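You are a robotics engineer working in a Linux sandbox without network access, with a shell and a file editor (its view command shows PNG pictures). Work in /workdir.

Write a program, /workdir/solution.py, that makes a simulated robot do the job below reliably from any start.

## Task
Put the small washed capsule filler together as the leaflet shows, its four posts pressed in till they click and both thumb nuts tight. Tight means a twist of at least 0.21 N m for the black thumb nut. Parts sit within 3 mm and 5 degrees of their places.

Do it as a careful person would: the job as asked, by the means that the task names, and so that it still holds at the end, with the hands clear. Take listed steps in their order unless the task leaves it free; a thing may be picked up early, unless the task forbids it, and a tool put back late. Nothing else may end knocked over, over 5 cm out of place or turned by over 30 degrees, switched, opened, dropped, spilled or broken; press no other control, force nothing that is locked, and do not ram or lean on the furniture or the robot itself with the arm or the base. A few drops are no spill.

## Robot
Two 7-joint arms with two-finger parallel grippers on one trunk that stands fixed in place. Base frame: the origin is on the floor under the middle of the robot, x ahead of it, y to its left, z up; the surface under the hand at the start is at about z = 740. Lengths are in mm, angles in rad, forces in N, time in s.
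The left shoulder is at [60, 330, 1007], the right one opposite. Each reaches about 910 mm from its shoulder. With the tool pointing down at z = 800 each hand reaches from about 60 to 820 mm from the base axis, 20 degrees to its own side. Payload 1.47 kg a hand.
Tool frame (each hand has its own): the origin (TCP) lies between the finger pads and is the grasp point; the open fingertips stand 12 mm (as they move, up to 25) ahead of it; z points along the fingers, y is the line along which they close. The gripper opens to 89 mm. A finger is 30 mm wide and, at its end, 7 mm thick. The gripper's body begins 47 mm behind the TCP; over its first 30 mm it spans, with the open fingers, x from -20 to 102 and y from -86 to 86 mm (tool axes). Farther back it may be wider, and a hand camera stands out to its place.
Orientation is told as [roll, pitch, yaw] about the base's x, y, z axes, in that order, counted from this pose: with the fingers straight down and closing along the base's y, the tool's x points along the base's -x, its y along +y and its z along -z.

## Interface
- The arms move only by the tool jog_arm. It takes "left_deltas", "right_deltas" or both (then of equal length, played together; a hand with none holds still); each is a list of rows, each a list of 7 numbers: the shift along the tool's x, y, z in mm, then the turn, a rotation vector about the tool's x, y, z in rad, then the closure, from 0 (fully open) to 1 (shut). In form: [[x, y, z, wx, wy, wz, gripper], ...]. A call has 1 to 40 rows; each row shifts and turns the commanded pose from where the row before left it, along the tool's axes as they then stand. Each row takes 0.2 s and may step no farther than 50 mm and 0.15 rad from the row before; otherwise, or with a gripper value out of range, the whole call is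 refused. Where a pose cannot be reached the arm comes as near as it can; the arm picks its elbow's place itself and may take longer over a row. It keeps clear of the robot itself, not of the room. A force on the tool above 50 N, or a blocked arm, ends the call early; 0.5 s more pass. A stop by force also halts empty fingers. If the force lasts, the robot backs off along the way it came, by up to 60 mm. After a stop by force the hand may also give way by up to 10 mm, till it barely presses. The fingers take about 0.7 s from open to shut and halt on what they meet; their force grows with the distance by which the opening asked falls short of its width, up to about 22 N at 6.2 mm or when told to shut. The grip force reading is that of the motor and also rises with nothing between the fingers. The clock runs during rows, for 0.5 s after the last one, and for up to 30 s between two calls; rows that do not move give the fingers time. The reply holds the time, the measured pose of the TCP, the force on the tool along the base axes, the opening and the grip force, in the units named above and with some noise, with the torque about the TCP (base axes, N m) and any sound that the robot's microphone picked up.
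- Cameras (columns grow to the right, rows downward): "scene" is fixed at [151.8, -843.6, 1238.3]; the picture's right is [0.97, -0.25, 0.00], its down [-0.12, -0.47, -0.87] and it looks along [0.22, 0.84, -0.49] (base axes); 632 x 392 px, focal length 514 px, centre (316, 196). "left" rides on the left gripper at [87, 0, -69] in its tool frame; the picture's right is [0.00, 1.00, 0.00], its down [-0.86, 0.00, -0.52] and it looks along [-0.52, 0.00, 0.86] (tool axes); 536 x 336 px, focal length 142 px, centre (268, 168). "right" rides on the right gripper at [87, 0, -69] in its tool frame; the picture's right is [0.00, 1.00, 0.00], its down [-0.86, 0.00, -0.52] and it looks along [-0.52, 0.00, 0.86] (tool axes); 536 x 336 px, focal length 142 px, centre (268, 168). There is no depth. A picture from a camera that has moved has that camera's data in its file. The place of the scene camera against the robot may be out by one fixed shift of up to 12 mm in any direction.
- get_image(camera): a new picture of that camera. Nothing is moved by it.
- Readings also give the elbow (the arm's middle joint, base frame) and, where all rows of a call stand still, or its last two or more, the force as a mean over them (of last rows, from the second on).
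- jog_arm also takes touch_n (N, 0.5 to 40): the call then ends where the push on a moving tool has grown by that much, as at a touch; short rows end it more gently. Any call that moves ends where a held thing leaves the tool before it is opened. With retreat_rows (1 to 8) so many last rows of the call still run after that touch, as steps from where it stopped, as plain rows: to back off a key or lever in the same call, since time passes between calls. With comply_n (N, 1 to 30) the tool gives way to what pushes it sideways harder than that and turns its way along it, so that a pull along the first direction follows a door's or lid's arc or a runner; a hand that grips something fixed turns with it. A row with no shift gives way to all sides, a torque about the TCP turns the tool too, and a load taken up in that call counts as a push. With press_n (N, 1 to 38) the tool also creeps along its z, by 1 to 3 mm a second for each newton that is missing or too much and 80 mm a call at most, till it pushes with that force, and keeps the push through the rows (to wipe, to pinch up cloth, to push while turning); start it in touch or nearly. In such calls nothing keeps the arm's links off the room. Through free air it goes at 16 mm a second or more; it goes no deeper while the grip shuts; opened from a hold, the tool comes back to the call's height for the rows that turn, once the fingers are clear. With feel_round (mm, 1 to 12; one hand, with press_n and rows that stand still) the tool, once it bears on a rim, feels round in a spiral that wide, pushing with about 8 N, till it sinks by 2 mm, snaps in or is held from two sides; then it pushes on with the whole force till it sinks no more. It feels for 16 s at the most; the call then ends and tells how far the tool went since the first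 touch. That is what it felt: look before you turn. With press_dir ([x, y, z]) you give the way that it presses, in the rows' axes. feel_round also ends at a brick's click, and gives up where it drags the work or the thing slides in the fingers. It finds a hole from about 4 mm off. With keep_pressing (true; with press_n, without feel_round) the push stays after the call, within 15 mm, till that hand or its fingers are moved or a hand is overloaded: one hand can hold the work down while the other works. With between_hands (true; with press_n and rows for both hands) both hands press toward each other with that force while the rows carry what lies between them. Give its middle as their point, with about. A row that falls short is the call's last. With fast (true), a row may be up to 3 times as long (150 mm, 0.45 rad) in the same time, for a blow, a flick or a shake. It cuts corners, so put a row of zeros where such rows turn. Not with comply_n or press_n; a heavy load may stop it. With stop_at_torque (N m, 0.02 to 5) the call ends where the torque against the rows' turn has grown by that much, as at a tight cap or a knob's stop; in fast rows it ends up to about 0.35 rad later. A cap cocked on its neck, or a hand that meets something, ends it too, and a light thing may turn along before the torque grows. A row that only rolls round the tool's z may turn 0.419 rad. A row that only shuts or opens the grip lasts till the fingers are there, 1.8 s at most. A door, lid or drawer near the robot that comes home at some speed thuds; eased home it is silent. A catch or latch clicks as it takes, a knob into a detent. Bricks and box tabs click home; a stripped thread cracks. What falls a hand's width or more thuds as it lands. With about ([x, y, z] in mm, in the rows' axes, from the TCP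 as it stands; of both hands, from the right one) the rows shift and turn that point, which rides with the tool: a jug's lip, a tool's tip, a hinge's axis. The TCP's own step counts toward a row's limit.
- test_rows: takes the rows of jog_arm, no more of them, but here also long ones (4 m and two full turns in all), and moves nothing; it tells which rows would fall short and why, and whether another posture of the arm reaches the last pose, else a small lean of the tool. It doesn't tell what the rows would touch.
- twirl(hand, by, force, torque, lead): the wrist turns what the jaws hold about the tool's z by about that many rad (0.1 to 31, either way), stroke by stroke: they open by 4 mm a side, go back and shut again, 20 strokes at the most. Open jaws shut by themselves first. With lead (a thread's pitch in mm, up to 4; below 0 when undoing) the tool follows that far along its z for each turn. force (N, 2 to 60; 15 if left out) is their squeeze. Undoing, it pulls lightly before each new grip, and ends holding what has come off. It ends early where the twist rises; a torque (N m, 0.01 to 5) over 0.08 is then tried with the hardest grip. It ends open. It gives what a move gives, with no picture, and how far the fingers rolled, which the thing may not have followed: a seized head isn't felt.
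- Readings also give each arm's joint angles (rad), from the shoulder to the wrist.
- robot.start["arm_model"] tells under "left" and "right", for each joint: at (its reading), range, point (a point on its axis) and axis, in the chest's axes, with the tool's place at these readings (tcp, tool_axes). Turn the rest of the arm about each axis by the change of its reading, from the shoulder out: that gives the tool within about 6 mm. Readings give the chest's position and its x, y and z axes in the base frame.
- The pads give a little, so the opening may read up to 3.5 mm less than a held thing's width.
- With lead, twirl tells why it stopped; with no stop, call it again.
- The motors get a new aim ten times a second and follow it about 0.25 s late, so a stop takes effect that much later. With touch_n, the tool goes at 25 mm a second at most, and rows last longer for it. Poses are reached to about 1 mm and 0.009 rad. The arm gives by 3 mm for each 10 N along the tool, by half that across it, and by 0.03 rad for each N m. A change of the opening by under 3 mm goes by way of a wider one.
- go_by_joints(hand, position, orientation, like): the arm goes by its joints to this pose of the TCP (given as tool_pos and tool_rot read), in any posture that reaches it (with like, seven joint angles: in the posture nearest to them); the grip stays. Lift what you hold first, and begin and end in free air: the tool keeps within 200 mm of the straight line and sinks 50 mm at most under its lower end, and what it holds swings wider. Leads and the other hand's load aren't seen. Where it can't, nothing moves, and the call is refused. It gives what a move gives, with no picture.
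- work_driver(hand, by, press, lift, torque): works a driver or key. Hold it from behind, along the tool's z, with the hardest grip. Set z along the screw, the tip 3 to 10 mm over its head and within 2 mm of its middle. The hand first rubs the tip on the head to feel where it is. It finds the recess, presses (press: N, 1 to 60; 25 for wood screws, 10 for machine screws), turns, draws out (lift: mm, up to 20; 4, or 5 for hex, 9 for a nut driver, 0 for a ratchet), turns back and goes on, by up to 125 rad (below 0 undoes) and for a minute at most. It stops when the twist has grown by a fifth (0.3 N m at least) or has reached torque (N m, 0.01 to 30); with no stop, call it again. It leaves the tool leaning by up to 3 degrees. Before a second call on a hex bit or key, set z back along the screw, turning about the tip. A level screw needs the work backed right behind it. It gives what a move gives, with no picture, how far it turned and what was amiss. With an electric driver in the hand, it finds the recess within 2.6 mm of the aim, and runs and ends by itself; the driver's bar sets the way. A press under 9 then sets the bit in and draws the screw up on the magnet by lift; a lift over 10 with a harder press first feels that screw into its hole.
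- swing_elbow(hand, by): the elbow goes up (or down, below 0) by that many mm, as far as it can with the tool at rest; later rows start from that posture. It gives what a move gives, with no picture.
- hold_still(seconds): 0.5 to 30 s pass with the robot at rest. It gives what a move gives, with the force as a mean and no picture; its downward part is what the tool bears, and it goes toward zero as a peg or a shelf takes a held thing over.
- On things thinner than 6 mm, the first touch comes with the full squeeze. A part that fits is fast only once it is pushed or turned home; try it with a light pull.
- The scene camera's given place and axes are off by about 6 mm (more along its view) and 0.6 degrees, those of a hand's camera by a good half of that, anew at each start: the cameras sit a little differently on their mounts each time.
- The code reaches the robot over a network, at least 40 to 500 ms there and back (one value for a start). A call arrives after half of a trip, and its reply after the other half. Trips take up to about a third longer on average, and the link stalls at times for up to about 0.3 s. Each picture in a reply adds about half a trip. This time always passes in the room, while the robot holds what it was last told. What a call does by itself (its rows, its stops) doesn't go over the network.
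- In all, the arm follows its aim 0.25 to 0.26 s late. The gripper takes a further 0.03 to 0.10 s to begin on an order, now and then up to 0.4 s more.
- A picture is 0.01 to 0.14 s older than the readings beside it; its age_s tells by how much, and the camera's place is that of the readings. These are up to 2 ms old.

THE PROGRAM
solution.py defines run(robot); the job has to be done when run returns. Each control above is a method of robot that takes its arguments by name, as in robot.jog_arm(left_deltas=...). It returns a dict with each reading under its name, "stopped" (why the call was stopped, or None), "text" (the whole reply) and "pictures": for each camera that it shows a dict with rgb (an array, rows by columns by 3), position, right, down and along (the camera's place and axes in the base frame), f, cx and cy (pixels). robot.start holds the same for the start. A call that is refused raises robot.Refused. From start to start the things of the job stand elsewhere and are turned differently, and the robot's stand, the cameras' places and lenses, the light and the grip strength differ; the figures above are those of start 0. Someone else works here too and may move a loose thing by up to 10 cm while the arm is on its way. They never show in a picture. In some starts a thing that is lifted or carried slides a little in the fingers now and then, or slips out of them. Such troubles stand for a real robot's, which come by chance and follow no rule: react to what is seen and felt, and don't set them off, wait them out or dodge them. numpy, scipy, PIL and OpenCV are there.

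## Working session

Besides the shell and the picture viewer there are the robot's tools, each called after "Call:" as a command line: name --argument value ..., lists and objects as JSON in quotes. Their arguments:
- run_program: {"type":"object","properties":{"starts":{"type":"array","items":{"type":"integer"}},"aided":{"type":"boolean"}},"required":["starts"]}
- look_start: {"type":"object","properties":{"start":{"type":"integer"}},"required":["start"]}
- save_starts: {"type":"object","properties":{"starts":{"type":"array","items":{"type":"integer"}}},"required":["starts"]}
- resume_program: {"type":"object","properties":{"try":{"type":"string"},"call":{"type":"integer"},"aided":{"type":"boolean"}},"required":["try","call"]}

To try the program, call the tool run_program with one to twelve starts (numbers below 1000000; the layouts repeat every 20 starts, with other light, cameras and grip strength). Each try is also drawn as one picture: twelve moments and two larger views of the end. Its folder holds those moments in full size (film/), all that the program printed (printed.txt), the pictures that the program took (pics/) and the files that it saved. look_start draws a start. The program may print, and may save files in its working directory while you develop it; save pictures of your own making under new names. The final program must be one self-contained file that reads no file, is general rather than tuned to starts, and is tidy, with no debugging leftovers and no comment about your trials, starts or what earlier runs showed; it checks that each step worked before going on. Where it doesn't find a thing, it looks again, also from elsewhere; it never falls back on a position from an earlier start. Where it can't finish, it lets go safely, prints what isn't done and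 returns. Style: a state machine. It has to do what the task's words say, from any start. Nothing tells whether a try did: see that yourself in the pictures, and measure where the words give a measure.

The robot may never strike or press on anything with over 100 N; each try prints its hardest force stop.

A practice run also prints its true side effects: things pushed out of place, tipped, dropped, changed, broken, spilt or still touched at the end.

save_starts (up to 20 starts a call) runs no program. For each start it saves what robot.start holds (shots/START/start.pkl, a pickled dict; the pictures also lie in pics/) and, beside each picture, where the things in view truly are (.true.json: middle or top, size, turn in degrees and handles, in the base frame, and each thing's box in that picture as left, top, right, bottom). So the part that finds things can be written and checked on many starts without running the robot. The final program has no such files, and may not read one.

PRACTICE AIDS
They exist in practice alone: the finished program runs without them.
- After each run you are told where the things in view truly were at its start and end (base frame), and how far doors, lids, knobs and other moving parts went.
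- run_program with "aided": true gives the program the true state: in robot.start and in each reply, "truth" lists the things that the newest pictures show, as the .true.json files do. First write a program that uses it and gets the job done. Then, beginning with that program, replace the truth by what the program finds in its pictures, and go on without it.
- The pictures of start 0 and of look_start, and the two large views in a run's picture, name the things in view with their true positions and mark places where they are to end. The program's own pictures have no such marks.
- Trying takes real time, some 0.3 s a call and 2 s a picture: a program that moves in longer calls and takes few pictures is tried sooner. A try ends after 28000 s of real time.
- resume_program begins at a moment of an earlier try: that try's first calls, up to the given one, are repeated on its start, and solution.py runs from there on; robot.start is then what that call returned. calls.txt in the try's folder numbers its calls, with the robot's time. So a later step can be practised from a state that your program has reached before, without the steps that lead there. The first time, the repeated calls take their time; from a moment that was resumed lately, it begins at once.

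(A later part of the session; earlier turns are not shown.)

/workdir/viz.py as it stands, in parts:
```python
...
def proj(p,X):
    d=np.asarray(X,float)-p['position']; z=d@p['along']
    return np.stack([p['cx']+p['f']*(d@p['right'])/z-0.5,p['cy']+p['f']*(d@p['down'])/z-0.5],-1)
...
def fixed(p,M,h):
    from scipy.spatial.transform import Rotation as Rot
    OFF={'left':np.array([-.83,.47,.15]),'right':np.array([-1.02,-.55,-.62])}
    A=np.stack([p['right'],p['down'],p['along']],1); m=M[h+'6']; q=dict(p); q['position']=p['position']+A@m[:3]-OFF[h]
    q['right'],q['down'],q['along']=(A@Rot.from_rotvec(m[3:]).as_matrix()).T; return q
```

Call:
run_program --starts '[0,4,9,12,15,19]' --aided true

```text
start 0: the program ran to its end; ended at 65 s after 58 calls; force stops 0; side effects: none; picture: runs/012_start0/film.png
truly, at the start (base frame, mm): coil spring middle [447.0, -358.0, 750.0], turned -159.0 degrees; coil spring middle [452.0, -269.0, 762.0], turned 39.0 degrees; coil spring middle [574.0, -269.0, 750.0], turned -166.0 degrees; coil spring middle [344.0, 12.0, 762.0], turned -73.0 degrees; ejector plate middle [537.0, 313.0, 760.0], turned -17.0 degrees; long hole plate middle [285.0, 10.0, 770.0], turned -90.0 degrees; small middle plate middle [275.0, 235.0, 768.0], turned -90.0 degrees; small capping plate middle [377.0, 235.0, 769.0], turned -90.0 degrees; small guard frame middle [344.0, -374.0, 752.0], turned -135.0 degrees; steel washer middle [447.0, -155.0, 761.0], turned -90.0 degrees; steel washer middle [447.0, -195.0, 761.0], turned -90.0 degrees; small blue tamper middle [510.0, -215.0, 770.0], turned -90.0 degrees; white scraper card middle [525.0, 10.0, 779.0], turned -90.0 degrees; guide post middle [345.0, -155.0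, 795.0], turned -90.0 degrees; guide post middle [345.0, -195.0, 795.0], turned -90.0 degrees; guide post middle [345.0, -235.0, 795.0], turned -90.0 degrees
truly, at the end (base frame, mm): coil spring middle [447.0, -358.0, 750.0], turned -159.0 degrees; coil spring middle [452.0, -269.0, 762.0], turned 39.0 degrees; coil spring middle [574.0, -269.0, 750.0], turned -166.0 degrees; coil spring middle [344.0, 12.0, 762.0], turned -73.0 degrees; ejector plate middle [537.0, 313.0, 760.0], turned -17.0 degrees; long hole plate middle [285.0, 10.0, 770.0], turned -90.0 degrees; small middle plate middle [275.0, 235.0, 768.0], turned -90.0 degrees; small capping plate middle [377.0, 235.0, 769.0], turned -90.0 degrees; small guard frame middle [344.0, -374.0, 752.0], turned -135.0 degrees; steel washer middle [447.0, -155.0, 761.0], turned -90.0 degrees; steel washer middle [447.0, -195.0, 761.0], turned -90.0 degrees; small blue tamper middle [510.0, -215.0, 770.0], turned -90.0 degrees; white scraper card middle [525.0, 10.0, 779.0], turned -90.0 degrees; guide post middle [345.0, -155.0, 795.0], turned -90.0 degrees; guide post middle [345.0, -195.0, 795.0], turned -90.0 degrees; guide post middle [345.0, -235.0, 795.0], turned -90.0 degrees
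.0], 'yaw': -90.0, 'tilt': 0, 'foot_top_z': [752.0, 839.0]}], 'pictures': {}}
{'stopped': None, 'every row is in reach': '', 'truth': [{'name': 'coil spring', 'centre': [447.0, -358.0, 750.0], 'size': [15.0, 15.0, 20.0], 'yaw': -159.0, 'tilt': 0, 'foot_top_z': [740.0, 760.0]}, {'name': 'coil spring', 'centre': [452.0, -269.0, 762.0], 'size': [15.0, 15.0, 20.0], 'yaw': 39.0, 'tilt': 0, 'foot_top_z': [752.0, 772.0]}, {'name': 'coil spring', 'centre': [574.0, -269.0, 750.0], 'size': [15.0, 15.0, 20.0], 'yaw': -166.0, 'tilt': 0, 'foot_top_z': [740.0, 760.0]}, {'name': 'coil spring', 'centre': [344.0, 12.0, 762.0], 'size': [15.0, 15.0, 20.0], 'yaw': -73.0, 'tilt': 0, 'foot_top_z': [752.0, 772.0]}, {'name': 'ejector plate', 'centre': [537.0, 313.0, 760.0], 'size': [164.0, 58.0, 17.0], 'yaw': -17.0, 'tilt': 0, 'foot_top_z': [752.0, 769.0]}, {'name': 'long hole plate', 'centre': [285.0, 10.0, 770.0], 'size': [252.0, 58.0, 12.0], 'yaw': -90.0, 'tilt': 0, 'foot_top_z': [764.0, 776.0]}, {'name': 'small middle plate', 'centre': [275.0, 235.0, 768.0], 'size': [164.0, 58.0, 8.0], 'yaw': -90.0, 'tilt': 0, 'foot_top_z': [764.0, 772.0]}, {'name': 'small capping plate', 'centre': [377.0, 235.0, 769.0], 'size': [164.0, 58.0, 10.0], 'yaw': -90.0, 'tilt': 0, 'foot_top_z': [764.0, 774.0]}, {'name': 'small guard frame', 'centre': [344.0, -374.0, 752.0], 'size': [164.0, 58.0, 12.0], 'yaw': -135.0, 'tilt': 5, 'foot_top_z': [740.0, 765.0]}, {'name': 'steel washer', 'centre': [447.0, -155.0, 761.0], 'size': [16.0, 16.0, 2.0], 'yaw': -90.0, 'tilt': 0, 'foot_top_z': [760.0, 761.0]}, {'name': 'steel washer', 'centre': [447.0, -195.0, 761.0], 'size': [16.0, 16.0, 2.0], 'yaw': -90.0, 'tilt': 0, 'foot_top_z': [760.0, 761.0]}, {'name': 'small blue tamper', 'centre': [510.0, -215.0, 770.0], 'size': [108.0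, 40.0, 36.0], 'yaw': -90.0, 'tilt': 0, 'foot_top_z': [752.0, 788.0]}, {'name': 'white scraper card', 'centre': [525.0, 10.0, 779.0], 'size': [70.0, 8.0, 54.0], 'yaw': -90.0, 'tilt': 0, 'foot_top_z': [752.0, 806.0]}, {'name': 'guide post', 'centre': [345.0, -155.0, 795.0], 'size': [10.0, 10.0, 87.0], 'yaw': -90.0, 'tilt': 0, 'foot_top_z': [752.0, 839.0]}, {'name': 'guide post', 'centre': [345.0, -195.0, 795.0], 'size': [10.0, 10.0, 87.0], 'yaw': -90.0, 'tilt': 0, 'foot_top_z': [752.0, 839.0]}, {'name': 'guide post', 'centre': [345.0, -235.0, 795.0], 'size': [10.0, 10.0, 87.0], 'yaw': -90.0, 'tilt': 0, 'foot_top_z': [752.0, 839.0]}], 'pictures': {}}
real 1797971146.0837224 37.54011249542236

start 4: the program ran to its end; ended at 59 s after 58 calls; force stops 0; side effects: none; picture: runs/012_start4/film.png
truly, at the start (base frame, mm): coil spring middle [446.0, 144.0, 762.0], turned 118.0 degrees; coil spring middle [312.0, 201.0, 747.0], turned 93.0 degrees; coil spring middle [508.0, -47.0, 762.0], turned 48.0 degrees; coil spring middle [435.0, -20.0, 762.0], turned -88.0 degrees; ejector plate middle [580.0, 335.0, 772.0], turned -90.0 degrees; long hole plate middle [385.0, 110.0, 770.0], turned -90.0 degrees; small middle plate middle [375.0, 335.0, 768.0], turned -90.0 degrees; small capping plate middle [477.0, 335.0, 769.0], turned -90.0 degrees; small guard frame middle [370.0, -115.0, 770.0], turned -90.0 degrees; small blue tamper middle [610.0, -115.0, 770.0], turned -90.0 degrees; white scraper card middle [625.0, 110.0, 779.0], turned -90.0 degrees; guide post middle [445.0, -55.0, 795.0], turned -90.0 degrees; guide post middle [445.0, -95.0, 795.0], turned -90.0 degrees; guide post middle [445.0, -135.0, 795.0], turned -90.0 degrees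; guide post middle [445.0, -175.0, 795.0], turned -90.0 degrees; black thumb nut middle [299.0, -131.0, 748.0], turned 2.0 degrees
truly, at the end (base frame, mm): coil spring middle [446.0, 144.0, 762.0], turned 118.0 degrees; coil spring middle [312.0, 201.0, 747.0], turned 93.0 degrees; coil spring middle [508.0, -47.0, 762.0], turned 48.0 degrees; coil spring middle [435.0, -20.0, 762.0], turned -88.0 degrees; ejector plate middle [580.0, 335.0, 772.0], turned -90.0 degrees; long hole plate middle [385.0, 110.0, 770.0], turned -90.0 degrees; small middle plate middle [375.0, 335.0, 768.0], turned -90.0 degrees; small capping plate middle [477.0, 335.0, 769.0], turned -90.0 degrees; small guard frame middle [370.0, -115.0, 770.0], turned -90.0 degrees; steel washer middle [547.0, -55.0, 761.0], turned -90.0 degrees; steel washer middle [547.0, -95.0, 761.0], turned -90.0 degrees; small blue tamper middle [610.0, -115.0, 770.0], turned -90.0 degrees; white scraper card middle [625.0, 110.0, 779.0], turned -90.0 degrees; guide post middle [445.0, -55.0, 795.0], turned -90.0 degrees; guide post middle [445.0, -95.0, 795.0], turned -90.0 degrees; guide post middle [445.0, -135.0, 795.0], turned -90.0 degrees
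0.0, 87.0], 'yaw': -90.0, 'tilt': 0, 'foot_top_z': [752.0, 839.0]}], 'pictures': {}}
{'stopped': None, 'every row is in reach': '', 'truth': [{'name': 'coil spring', 'centre': [446.0, 144.0, 762.0], 'size': [15.0, 15.0, 20.0], 'yaw': 118.0, 'tilt': 0, 'foot_top_z': [752.0, 772.0]}, {'name': 'coil spring', 'centre': [312.0, 201.0, 747.0], 'size': [15.0, 15.0, 20.0], 'yaw': 93.0, 'tilt': 90, 'foot_top_z': [738.0, 757.0]}, {'name': 'coil spring', 'centre': [508.0, -47.0, 762.0], 'size': [15.0, 15.0, 20.0], 'yaw': 48.0, 'tilt': 0, 'foot_top_z': [752.0, 772.0]}, {'name': 'coil spring', 'centre': [435.0, -20.0, 762.0], 'size': [15.0, 15.0, 20.0], 'yaw': -88.0, 'tilt': 0, 'foot_top_z': [752.0, 772.0]}, {'name': 'ejector plate', 'centre': [580.0, 335.0, 772.0], 'size': [164.0, 58.0, 17.0], 'yaw': -90.0, 'tilt': 0, 'foot_top_z': [764.0, 781.0]}, {'name': 'long hole plate', 'centre': [385.0, 110.0, 770.0], 'size': [252.0, 58.0, 12.0], 'yaw': -90.0, 'tilt': 0, 'foot_top_z': [764.0, 776.0]}, {'name': 'small middle plate', 'centre': [375.0, 335.0, 768.0], 'size': [164.0, 58.0, 8.0], 'yaw': -90.0, 'tilt': 0, 'foot_top_z': [764.0, 772.0]}, {'name': 'small capping plate', 'centre': [477.0, 335.0, 769.0], 'size': [164.0, 58.0, 10.0], 'yaw': -90.0, 'tilt': 0, 'foot_top_z': [764.0, 774.0]}, {'name': 'small guard frame', 'centre': [370.0, -115.0, 770.0], 'size': [164.0, 58.0, 12.0], 'yaw': -90.0, 'tilt': 0, 'foot_top_z': [764.0, 776.0]}, {'name': 'steel washer', 'centre': [547.0, -55.0, 761.0], 'size': [16.0, 16.0, 2.0], 'yaw': -90.0, 'tilt': 0, 'foot_top_z': [760.0, 761.0]}, {'name': 'steel washer', 'centre': [547.0, -95.0, 761.0], 'size': [16.0, 16.0, 2.0], 'yaw': -90.0, 'tilt': 0, 'foot_top_z': [760.0, 761.0]}, {'name': 'small blue tamper', 'centre': [610.0, -115.0, 770.0], 'size': [108.0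, 40.0, 36.0], 'yaw': -90.0, 'tilt': 0, 'foot_top_z': [752.0, 788.0]}, {'name': 'white scraper card', 'centre': [625.0, 110.0, 779.0], 'size': [70.0, 8.0, 54.0], 'yaw': -90.0, 'tilt': 0, 'foot_top_z': [752.0, 806.0]}, {'name': 'guide post', 'centre': [445.0, -55.0, 795.0], 'size': [10.0, 10.0, 87.0], 'yaw': -90.0, 'tilt': 0, 'foot_top_z': [752.0, 839.0]}, {'name': 'guide post', 'centre': [445.0, -95.0, 795.0], 'size': [10.0, 10.0, 87.0], 'yaw': -90.0, 'tilt': 0, 'foot_top_z': [752.0, 839.0]}, {'name': 'guide post', 'centre': [445.0, -135.0, 795.0], 'size': [10.0, 10.0, 87.0], 'yaw': -90.0, 'tilt': 0, 'foot_top_z': [752.0, 839.0]}], 'pictures': {}}
real 1797971129.2705226 36.55429792404175

start 9: the program ran to its end; ended at 63 s after 58 calls; force stops 0; side effects: none; picture: runs/012_start9/film.png
truly, at the start (base frame, mm): coil spring middle [211.0, 55.0, 750.0], turned -108.0 degrees; coil spring middle [197.0, -70.0, 750.0], turned 59.0 degrees; coil spring middle [556.0, -18.0, 750.0], turned 13.0 degrees; coil spring middle [367.0, -377.0, 747.0], turned -1.0 degrees; ejector plate middle [480.0, 185.0, 772.0], turned -90.0 degrees; long hole plate middle [285.0, -40.0, 770.0], turned -90.0 degrees; small middle plate middle [275.0, 185.0, 768.0], turned -90.0 degrees; small capping plate middle [377.0, 185.0, 769.0], turned -90.0 degrees; small guard frame middle [270.0, -265.0, 770.0], turned -90.0 degrees; steel washer middle [447.0, -205.0, 761.0], turned -90.0 degrees; steel washer middle [447.0, -245.0, 761.0], turned -90.0 degrees; small blue tamper middle [513.0, -394.0, 758.0], turned 19.0 degrees; white scraper card middle [525.0, -40.0, 779.0], turned -90.0 degrees; guide post middle [345.0, -205.0, 795.0], turned -90.0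 degrees; guide post middle [345.0, -245.0, 795.0], turned -90.0 degrees; guide post middle [345.0, -285.0, 795.0], turned -90.0 degrees
truly, at the end (base frame, mm): coil spring middle [211.0, 55.0, 750.0], turned -108.0 degrees; coil spring middle [197.0, -70.0, 750.0], turned 59.0 degrees; coil spring middle [367.0, -377.0, 747.0], turned -1.0 degrees; ejector plate middle [480.0, 185.0, 772.0], turned -90.0 degrees; long hole plate middle [285.0, -40.0, 770.0], turned -90.0 degrees; small middle plate middle [275.0, 185.0, 768.0], turned -90.0 degrees; small capping plate middle [377.0, 185.0, 769.0], turned -90.0 degrees; small guard frame middle [270.0, -265.0, 770.0], turned -90.0 degrees; steel washer middle [447.0, -205.0, 761.0], turned -90.0 degrees; steel washer middle [447.0, -245.0, 761.0], turned -90.0 degrees; small blue tamper middle [513.0, -394.0, 758.0], turned 19.0 degrees; white scraper card middle [525.0, -40.0, 779.0], turned -90.0 degrees; guide post middle [345.0, -205.0, 795.0], turned -90.0 degrees; guide post middle [345.0, -245.0, 795.0], turned -90.0 degrees; guide post middle [345.0, -285.0, 795.0], turned -90.0 degrees; guide post middle [345.0, -325.0, 795.0], turned -90.0 degrees
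, 87.0], 'yaw': -90.0, 'tilt': 0, 'foot_top_z': [752.0, 839.0]}], 'pictures': {}}
{'stopped': None, 'every row is in reach': '', 'truth': [{'name': 'coil spring', 'centre': [211.0, 55.0, 750.0], 'size': [15.0, 15.0, 20.0], 'yaw': -108.0, 'tilt': 0, 'foot_top_z': [740.0, 760.0]}, {'name': 'coil spring', 'centre': [197.0, -70.0, 750.0], 'size': [15.0, 15.0, 20.0], 'yaw': 59.0, 'tilt': 0, 'foot_top_z': [740.0, 760.0]}, {'name': 'coil spring', 'centre': [556.0, -18.0, 750.0], 'size': [15.0, 15.0, 20.0], 'yaw': 13.0, 'tilt': 0, 'foot_top_z': [740.0, 760.0]}, {'name': 'coil spring', 'centre': [367.0, -377.0, 747.0], 'size': [15.0, 15.0, 20.0], 'yaw': -1.0, 'tilt': 90, 'foot_top_z': [738.0, 757.0]}, {'name': 'ejector plate', 'centre': [480.0, 185.0, 772.0], 'size': [164.0, 58.0, 17.0], 'yaw': -90.0, 'tilt': 0, 'foot_top_z': [764.0, 781.0]}, {'name': 'long hole plate', 'centre': [285.0, -40.0, 770.0], 'size': [252.0, 58.0, 12.0], 'yaw': -90.0, 'tilt': 0, 'foot_top_z': [764.0, 776.0]}, {'name': 'small middle plate', 'centre': [275.0, 185.0, 768.0], 'size': [164.0, 58.0, 8.0], 'yaw': -90.0, 'tilt': 0, 'foot_top_z': [764.0, 772.0]}, {'name': 'small capping plate', 'centre': [377.0, 185.0, 769.0], 'size': [164.0, 58.0, 10.0], 'yaw': -90.0, 'tilt': 0, 'foot_top_z': [764.0, 774.0]}, {'name': 'small guard frame', 'centre': [270.0, -265.0, 770.0], 'size': [164.0, 58.0, 12.0], 'yaw': -90.0, 'tilt': 0, 'foot_top_z': [764.0, 776.0]}, {'name': 'steel washer', 'centre': [447.0, -205.0, 761.0], 'size': [16.0, 16.0, 2.0], 'yaw': -90.0, 'tilt': 0, 'foot_top_z': [760.0, 761.0]}, {'name': 'steel washer', 'centre': [447.0, -245.0, 761.0], 'size': [16.0, 16.0, 2.0], 'yaw': -90.0, 'tilt': 0, 'foot_top_z': [760.0, 761.0]}, {'name': 'small blue tamper', 'centre': [513.0, -394.0, 758.0], 'size': [108.0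, 40.0, 36.0], 'yaw': 19.0, 'tilt': 0, 'foot_top_z': [740.0, 776.0]}, {'name': 'white scraper card', 'centre': [525.0, -40.0, 779.0], 'size': [70.0, 8.0, 54.0], 'yaw': -90.0, 'tilt': 0, 'foot_top_z': [752.0, 806.0]}, {'name': 'guide post', 'centre': [345.0, -205.0, 795.0], 'size': [10.0, 10.0, 87.0], 'yaw': -90.0, 'tilt': 0, 'foot_top_z': [752.0, 839.0]}, {'name': 'guide post', 'centre': [345.0, -245.0, 795.0], 'size': [10.0, 10.0, 87.0], 'yaw': -90.0, 'tilt': 0, 'foot_top_z': [752.0, 839.0]}, {'name': 'guide post', 'centre': [345.0, -285.0, 795.0], 'size': [10.0, 10.0, 87.0], 'yaw': -90.0, 'tilt': 0, 'foot_top_z': [752.0, 839.0]}], 'pictures': {}}
real 1797971129.0864687 37.56988525390625

start 12: the program ran to its end; ended at 67 s after 58 calls; force stops 0; side effects: none; picture: runs/012_start12/film.png
truly, at the start (base frame, mm): coil spring middle [542.0, 161.0, 762.0], turned 157.0 degrees; coil spring middle [436.0, -231.0, 762.0], turned -23.0 degrees; coil spring middle [359.0, 120.0, 762.0], turned 56.0 degrees; coil spring middle [336.0, -266.0, 747.0], turned -2.0 degrees; ejector plate middle [480.0, 285.0, 772.0], turned -90.0 degrees; long hole plate middle [285.0, 60.0, 770.0], turned -90.0 degrees; small middle plate middle [275.0, 285.0, 768.0], turned -90.0 degrees; small capping plate middle [377.0, 285.0, 769.0], turned -90.0 degrees; small guard frame middle [270.0, -165.0, 770.0], turned -90.0 degrees; steel washer middle [447.0, -145.0, 761.0], turned -90.0 degrees; small blue tamper middle [506.0, -295.0, 758.0], turned -16.0 degrees; white scraper card middle [525.0, 60.0, 779.0], turned -90.0 degrees; guide post middle [345.0, -105.0, 795.0], turned -90.0 degrees; guide post middle [345.0, -145.0, 795.0], turned -90.0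 degrees; guide post middle [345.0, -185.0, 795.0], turned -90.0 degrees; guide post middle [345.0, -225.0, 795.0], turned -90.0 degrees
truly, at the end (base frame, mm): coil spring middle [542.0, 161.0, 762.0], turned 157.0 degrees; coil spring middle [436.0, -231.0, 762.0], turned -23.0 degrees; coil spring middle [359.0, 120.0, 762.0], turned 56.0 degrees; coil spring middle [336.0, -266.0, 747.0], turned -2.0 degrees; ejector plate middle [480.0, 285.0, 772.0], turned -90.0 degrees; long hole plate middle [285.0, 60.0, 770.0], turned -90.0 degrees; small middle plate middle [275.0, 285.0, 768.0], turned -90.0 degrees; small capping plate middle [377.0, 285.0, 769.0], turned -90.0 degrees; small guard frame middle [270.0, -165.0, 770.0], turned -90.0 degrees; steel washer middle [447.0, -105.0, 761.0], turned -90.0 degrees; steel washer middle [447.0, -145.0, 761.0], turned -90.0 degrees; small blue tamper middle [506.0, -295.0, 758.0], turned -16.0 degrees; white scraper card middle [525.0, 60.0, 779.0], turned -90.0 degrees; guide post middle [345.0, -105.0, 795.0], turned -90.0 degrees; guide post middle [345.0, -145.0, 795.0], turned -90.0 degrees; guide post middle [345.0, -185.0, 795.0], turned -90.0 degrees
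, 87.0], 'yaw': -90.0, 'tilt': 0, 'foot_top_z': [752.0, 839.0]}], 'pictures': {}}
{'stopped': None, 'every row is in reach': '', 'truth': [{'name': 'coil spring', 'centre': [542.0, 161.0, 762.0], 'size': [15.0, 15.0, 20.0], 'yaw': 157.0, 'tilt': 0, 'foot_top_z': [752.0, 772.0]}, {'name': 'coil spring', 'centre': [436.0, -231.0, 762.0], 'size': [15.0, 15.0, 20.0], 'yaw': -23.0, 'tilt': 0, 'foot_top_z': [752.0, 772.0]}, {'name': 'coil spring', 'centre': [359.0, 120.0, 762.0], 'size': [15.0, 15.0, 20.0], 'yaw': 56.0, 'tilt': 0, 'foot_top_z': [752.0, 772.0]}, {'name': 'coil spring', 'centre': [336.0, -266.0, 747.0], 'size': [15.0, 15.0, 20.0], 'yaw': -2.0, 'tilt': 90, 'foot_top_z': [738.0, 757.0]}, {'name': 'ejector plate', 'centre': [480.0, 285.0, 772.0], 'size': [164.0, 58.0, 17.0], 'yaw': -90.0, 'tilt': 0, 'foot_top_z': [764.0, 781.0]}, {'name': 'long hole plate', 'centre': [285.0, 60.0, 770.0], 'size': [252.0, 58.0, 12.0], 'yaw': -90.0, 'tilt': 0, 'foot_top_z': [764.0, 776.0]}, {'name': 'small middle plate', 'centre': [275.0, 285.0, 768.0], 'size': [164.0, 58.0, 8.0], 'yaw': -90.0, 'tilt': 0, 'foot_top_z': [764.0, 772.0]}, {'name': 'small capping plate', 'centre': [377.0, 285.0, 769.0], 'size': [164.0, 58.0, 10.0], 'yaw': -90.0, 'tilt': 0, 'foot_top_z': [764.0, 774.0]}, {'name': 'small guard frame', 'centre': [270.0, -165.0, 770.0], 'size': [164.0, 58.0, 12.0], 'yaw': -90.0, 'tilt': 0, 'foot_top_z': [764.0, 776.0]}, {'name': 'steel washer', 'centre': [447.0, -105.0, 761.0], 'size': [16.0, 16.0, 2.0], 'yaw': -90.0, 'tilt': 0, 'foot_top_z': [760.0, 761.0]}, {'name': 'steel washer', 'centre': [447.0, -145.0, 761.0], 'size': [16.0, 16.0, 2.0], 'yaw': -90.0, 'tilt': 0, 'foot_top_z': [760.0, 761.0]}, {'name': 'small blue tamper', 'centre': [506.0, -295.0, 758.0], 'size': [108.0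, 40.0, 36.0], 'yaw': -16.0, 'tilt': 0, 'foot_top_z': [740.0, 776.0]}, {'name': 'white scraper card', 'centre': [525.0, 60.0, 779.0], 'size': [70.0, 8.0, 54.0], 'yaw': -90.0, 'tilt': 0, 'foot_top_z': [752.0, 806.0]}, {'name': 'guide post', 'centre': [345.0, -105.0, 795.0], 'size': [10.0, 10.0, 87.0], 'yaw': -90.0, 'tilt': 0, 'foot_top_z': [752.0, 839.0]}, {'name': 'guide post', 'centre': [345.0, -145.0, 795.0], 'size': [10.0, 10.0, 87.0], 'yaw': -90.0, 'tilt': 0, 'foot_top_z': [752.0, 839.0]}, {'name': 'guide post', 'centre': [345.0, -185.0, 795.0], 'size': [10.0, 10.0, 87.0], 'yaw': -90.0, 'tilt': 0, 'foot_top_z': [752.0, 839.0]}], 'pictures': {}}
real 1797971145.517502 38.39452075958252

start 15: the program ran to its end; ended at 64 s after 58 calls; force stops 0; side effects: none; picture: runs/012_start15/film.png
truly, at the start (base frame, mm): coil spring middle [209.0, -200.0, 750.0], turned -12.0 degrees; coil spring middle [408.0, -323.0, 747.0], turned 3.0 degrees; coil spring middle [540.0, -121.0, 762.0], turned -27.0 degrees; coil spring middle [287.0, -347.0, 750.0], turned -101.0 degrees; ejector plate middle [480.0, 235.0, 772.0], turned -90.0 degrees; long hole plate middle [285.0, 10.0, 770.0], turned -90.0 degrees; small middle plate middle [275.0, 235.0, 768.0], turned -90.0 degrees; small capping plate middle [377.0, 235.0, 769.0], turned -90.0 degrees; small guard frame middle [270.0, -215.0, 770.0], turned -90.0 degrees; steel washer middle [447.0, -155.0, 761.0], turned -90.0 degrees; steel washer middle [447.0, -195.0, 761.0], turned -90.0 degrees; small blue tamper middle [540.0, -319.0, 766.0], turned -15.0 degrees; white scraper card middle [525.0, 10.0, 779.0], turned -90.0 degrees; guide post middle [345.0, -155.0, 795.0], turned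 -90.0 degrees; guide post middle [345.0, -195.0, 795.0], turned -90.0 degrees; guide post middle [345.0, -235.0, 795.0], turned -90.0 degrees
truly, at the end (base frame, mm): coil spring middle [209.0, -200.0, 750.0], turned -12.0 degrees; coil spring middle [408.0, -323.0, 747.0], turned 3.0 degrees; coil spring middle [540.0, -121.0, 762.0], turned -27.0 degrees; coil spring middle [287.0, -347.0, 750.0], turned -101.0 degrees; ejector plate middle [480.0, 235.0, 772.0], turned -90.0 degrees; long hole plate middle [285.0, 10.0, 770.0], turned -90.0 degrees; small middle plate middle [275.0, 235.0, 768.0], turned -90.0 degrees; small capping plate middle [377.0, 235.0, 769.0], turned -90.0 degrees; small guard frame middle [270.0, -215.0, 770.0], turned -90.0 degrees; steel washer middle [447.0, -155.0, 761.0], turned -90.0 degrees; steel washer middle [447.0, -195.0, 761.0], turned -90.0 degrees; small blue tamper middle [540.0, -319.0, 766.0], turned -15.0 degrees; white scraper card middle [525.0, 10.0, 779.0], turned -90.0 degrees; guide post middle [345.0, -155.0, 795.0], turned -90.0 degrees; guide post middle [345.0, -195.0, 795.0], turned -90.0 degrees; guide post middle [345.0, -235.0, 795.0], turned -90.0 degrees
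0], 'yaw': -90.0, 'tilt': 0, 'foot_top_z': [752.0, 839.0]}], 'pictures': {}}
{'stopped': None, 'every row is in reach': '', 'truth': [{'name': 'coil spring', 'centre': [209.0, -200.0, 750.0], 'size': [15.0, 15.0, 20.0], 'yaw': -12.0, 'tilt': 0, 'foot_top_z': [740.0, 760.0]}, {'name': 'coil spring', 'centre': [408.0, -323.0, 747.0], 'size': [15.0, 15.0, 20.0], 'yaw': 3.0, 'tilt': 90, 'foot_top_z': [737.0, 758.0]}, {'name': 'coil spring', 'centre': [540.0, -121.0, 762.0], 'size': [15.0, 15.0, 20.0], 'yaw': -27.0, 'tilt': 0, 'foot_top_z': [752.0, 772.0]}, {'name': 'coil spring', 'centre': [287.0, -347.0, 750.0], 'size': [15.0, 15.0, 20.0], 'yaw': -101.0, 'tilt': 0, 'foot_top_z': [740.0, 760.0]}, {'name': 'ejector plate', 'centre': [480.0, 235.0, 772.0], 'size': [164.0, 58.0, 17.0], 'yaw': -90.0, 'tilt': 0, 'foot_top_z': [764.0, 781.0]}, {'name': 'long hole plate', 'centre': [285.0, 10.0, 770.0], 'size': [252.0, 58.0, 12.0], 'yaw': -90.0, 'tilt': 0, 'foot_top_z': [764.0, 776.0]}, {'name': 'small middle plate', 'centre': [275.0, 235.0, 768.0], 'size': [164.0, 58.0, 8.0], 'yaw': -90.0, 'tilt': 0, 'foot_top_z': [764.0, 772.0]}, {'name': 'small capping plate', 'centre': [377.0, 235.0, 769.0], 'size': [164.0, 58.0, 10.0], 'yaw': -90.0, 'tilt': 0, 'foot_top_z': [764.0, 774.0]}, {'name': 'small guard frame', 'centre': [270.0, -215.0, 770.0], 'size': [164.0, 58.0, 12.0], 'yaw': -90.0, 'tilt': 0, 'foot_top_z': [764.0, 776.0]}, {'name': 'steel washer', 'centre': [447.0, -155.0, 761.0], 'size': [16.0, 16.0, 2.0], 'yaw': -90.0, 'tilt': 0, 'foot_top_z': [760.0, 761.0]}, {'name': 'steel washer', 'centre': [447.0, -195.0, 761.0], 'size': [16.0, 16.0, 2.0], 'yaw': -90.0, 'tilt': 0, 'foot_top_z': [760.0, 761.0]}, {'name': 'small blue tamper', 'centre': [540.0, -319.0, 766.0], 'size': [108.0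, 40.0, 36.0], 'yaw': -15.0, 'tilt': 26, 'foot_top_z': [737.0, 796.0]}, {'name': 'white scraper card', 'centre': [525.0, 10.0, 779.0], 'size': [70.0, 8.0, 54.0], 'yaw': -90.0, 'tilt': 0, 'foot_top_z': [752.0, 806.0]}, {'name': 'guide post', 'centre': [345.0, -155.0, 795.0], 'size': [10.0, 10.0, 87.0], 'yaw': -90.0, 'tilt': 0, 'foot_top_z': [752.0, 839.0]}, {'name': 'guide post', 'centre': [345.0, -195.0, 795.0], 'size': [10.0, 10.0, 87.0], 'yaw': -90.0, 'tilt': 0, 'foot_top_z': [752.0, 839.0]}, {'name': 'guide post', 'centre': [345.0, -235.0, 795.0], 'size': [10.0, 10.0, 87.0], 'yaw': -90.0, 'tilt': 0, 'foot_top_z': [752.0, 839.0]}], 'pictures': {}}
real 1797971128.7134876 37.71017146110535

start 19: the program ran to its end; ended at 60 s after 58 calls; force stops 0; side effects: none; picture: runs/012_start19/film.png
truly, at the start (base frame, mm): coil spring middle [611.0, -294.0, 750.0], turned 91.0 degrees; coil spring middle [399.0, -19.0, 762.0], turned 160.0 degrees; coil spring middle [360.0, -414.0, 750.0], turned -77.0 degrees; coil spring middle [423.0, -293.0, 762.0], turned -169.0 degrees; ejector plate middle [530.0, 185.0, 772.0], turned -90.0 degrees; long hole plate middle [335.0, -40.0, 770.0], turned -90.0 degrees; small middle plate middle [325.0, 185.0, 768.0], turned -90.0 degrees; small capping plate middle [427.0, 185.0, 769.0], turned -90.0 degrees; small guard frame middle [320.0, -265.0, 770.0], turned -90.0 degrees; small blue tamper middle [560.0, -265.0, 770.0], turned -90.0 degrees; white scraper card middle [575.0, -40.0, 779.0], turned -90.0 degrees; guide post middle [395.0, -205.0, 795.0], turned -90.0 degrees; guide post middle [395.0, -245.0, 795.0], turned -90.0 degrees; guide post middle [395.0, -285.0, 795.0], turned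 -90.0 degrees; guide post middle [395.0, -325.0, 795.0], turned -90.0 degrees; black thumb nut middle [573.0, -365.0, 752.0], turned -176.0 degrees
truly, at the end (base frame, mm): coil spring middle [611.0, -294.0, 750.0], turned 91.0 degrees; coil spring middle [399.0, -19.0, 762.0], turned 160.0 degrees; coil spring middle [360.0, -414.0, 750.0], turned -77.0 degrees; coil spring middle [423.0, -293.0, 762.0], turned -169.0 degrees; ejector plate middle [530.0, 185.0, 772.0], turned -90.0 degrees; long hole plate middle [335.0, -40.0, 770.0], turned -90.0 degrees; small middle plate middle [325.0, 185.0, 768.0], turned -90.0 degrees; small capping plate middle [427.0, 185.0, 769.0], turned -90.0 degrees; small guard frame middle [320.0, -265.0, 770.0], turned -90.0 degrees; steel washer middle [497.0, -205.0, 761.0], turned -90.0 degrees; steel washer middle [497.0, -245.0, 761.0], turned -90.0 degrees; small blue tamper middle [560.0, -265.0, 770.0], turned -90.0 degrees; white scraper card middle [575.0, -40.0, 779.0], turned -90.0 degrees; guide post middle [395.0, -205.0, 795.0], turned -90.0 degrees; guide post middle [395.0, -245.0, 795.0], turned -90.0 degrees; guide post middle [395.0, -285.0, 795.0], turned -90.0 degrees
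], 'yaw': -90.0, 'tilt': 0, 'foot_top_z': [752.0, 839.0]}], 'pictures': {}}
{'stopped': None, 'every row is in reach': '', 'truth': [{'name': 'coil spring', 'centre': [611.0, -294.0, 750.0], 'size': [15.0, 15.0, 20.0], 'yaw': 91.0, 'tilt': 0, 'foot_top_z': [740.0, 760.0]}, {'name': 'coil spring', 'centre': [399.0, -19.0, 762.0], 'size': [15.0, 15.0, 20.0], 'yaw': 160.0, 'tilt': 0, 'foot_top_z': [752.0, 772.0]}, {'name': 'coil spring', 'centre': [360.0, -414.0, 750.0], 'size': [15.0, 15.0, 20.0], 'yaw': -77.0, 'tilt': 0, 'foot_top_z': [740.0, 760.0]}, {'name': 'coil spring', 'centre': [423.0, -293.0, 762.0], 'size': [15.0, 15.0, 20.0], 'yaw': -169.0, 'tilt': 0, 'foot_top_z': [752.0, 772.0]}, {'name': 'ejector plate', 'centre': [530.0, 185.0, 772.0], 'size': [164.0, 58.0, 17.0], 'yaw': -90.0, 'tilt': 0, 'foot_top_z': [764.0, 781.0]}, {'name': 'long hole plate', 'centre': [335.0, -40.0, 770.0], 'size': [252.0, 58.0, 12.0], 'yaw': -90.0, 'tilt': 0, 'foot_top_z': [764.0, 776.0]}, {'name': 'small middle plate', 'centre': [325.0, 185.0, 768.0], 'size': [164.0, 58.0, 8.0], 'yaw': -90.0, 'tilt': 0, 'foot_top_z': [764.0, 772.0]}, {'name': 'small capping plate', 'centre': [427.0, 185.0, 769.0], 'size': [164.0, 58.0, 10.0], 'yaw': -90.0, 'tilt': 0, 'foot_top_z': [764.0, 774.0]}, {'name': 'small guard frame', 'centre': [320.0, -265.0, 770.0], 'size': [164.0, 58.0, 12.0], 'yaw': -90.0, 'tilt': 0, 'foot_top_z': [764.0, 776.0]}, {'name': 'steel washer', 'centre': [497.0, -205.0, 761.0], 'size': [16.0, 16.0, 2.0], 'yaw': -90.0, 'tilt': 0, 'foot_top_z': [760.0, 761.0]}, {'name': 'steel washer', 'centre': [497.0, -245.0, 761.0], 'size': [16.0, 16.0, 2.0], 'yaw': -90.0, 'tilt': 0, 'foot_top_z': [760.0, 761.0]}, {'name': 'small blue tamper', 'centre': [560.0, -265.0, 770.0], 'size': [108.0,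 40.0, 36.0], 'yaw': -90.0, 'tilt': 0, 'foot_top_z': [752.0, 788.0]}, {'name': 'white scraper card', 'centre': [575.0, -40.0, 779.0], 'size': [70.0, 8.0, 54.0], 'yaw': -90.0, 'tilt': 0, 'foot_top_z': [752.0, 806.0]}, {'name': 'guide post', 'centre': [395.0, -205.0, 795.0], 'size': [10.0, 10.0, 87.0], 'yaw': -90.0, 'tilt': 0, 'foot_top_z': [752.0, 839.0]}, {'name': 'guide post', 'centre': [395.0, -245.0, 795.0], 'size': [10.0, 10.0, 87.0], 'yaw': -90.0, 'tilt': 0, 'foot_top_z': [752.0, 839.0]}, {'name': 'guide post', 'centre': [395.0, -285.0, 795.0], 'size': [10.0, 10.0, 87.0], 'yaw': -90.0, 'tilt': 0, 'foot_top_z': [752.0, 839.0]}], 'pictures': {}}
real 1797971129.3717027 36.131351947784424
```

```bash
cd /workdir
cut -c1-420 runs/012_start0/printed.txt | sed 's/.truth.*//'; grep -h short runs/012*/printed.txt | cut -c1-200 | sed 's/.truth.*//' | sort | uniq | head -5; python - <<'E'
from viz import *
M=pickle.load(open('mount0.pkl','rb'))
P=[fixed(p,M,p['hand']) for p in pickle.load(open('runs/012_start0/P.pkl','rb')) if p['tag']=='survey']
def mosaic(P,z,res=0.55):
    xs=np.arange(660,150,-res); ys=np.arange(420,-460,-res); X,Y=np.meshgrid(xs,ys,indexing='ij'); W=np.stack([X,Y,X*0+z],-1)
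    best=np.full(X.shape,1e9); out=np.zeros(X.shape+(3,),'uint8')
    for p in P:
        uv=proj(p,W).astype('float32'); d=np.hypot(X-p['position'][0]-20,Y-p['position'][1]); ok=(uv[...,1]>0)&(uv[...,1]<198)&(d<best)
        out[ok]=cv2.remap(p['rgb'],uv[...,0],uv[...,1],cv2.INTER_CUBIC)[ok]; best[ok]=d[ok]
    im=Image.fromarray(out); d=ImageDraw.Draw(im)
    for x in range(160,660,20):
        for y in range(-440,420,20):
            u,v=(420-y)/res,(660-x)/res; d.rectangle([u,v,u+1,v+1],fill=(255,0,255))
            if x==160 and y%40==0: d.text((u-8,v),str(y-10 if 0 else y),fill=(255,0,0))
            if y==400: d.text((u-30,v-5),str(x),fill=(255,0,0))
    return im
mosaic(P,756).save('v/a.png')
E
```

```text
{'stopped': None, 'right hand would fall short': 'row 2 (row 2: the arm would meet the other arm; short by 690.0 mm and 0.0 rad; no clear posture reaches the last pose from here)', 
{'stopped': None, 'every row is in reach': '', 
real 1797971146.0837224 37.54011249542236
short right survey (480, -30, 752) 0 47
{'stopped': None, 'right hand would fall short': 'row 2 (row 2: the arm would meet the other arm; short by 604.0 mm and 0.0 rad; no clear posture reaches the last pose from here)', 
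{'stopped': None, 'right hand would fall short': 'row 2 (row 2: the arm would meet the other arm; short by 609.0 mm and 0.0 rad; no clear posture reaches the last pose from here)', 
{'stopped': None, 'right hand would fall short': 'row 2 (row 2: the arm would meet the other arm; short by 627.0 mm and 0.0 rad; no clear posture reaches the last pose from here)', 
{'stopped': None, 'right hand would fall short': 'row 2 (row 2: the arm would meet the other arm; short by 662.0 mm and 0.0 rad; no clear posture reaches the last pose from here)', 
```

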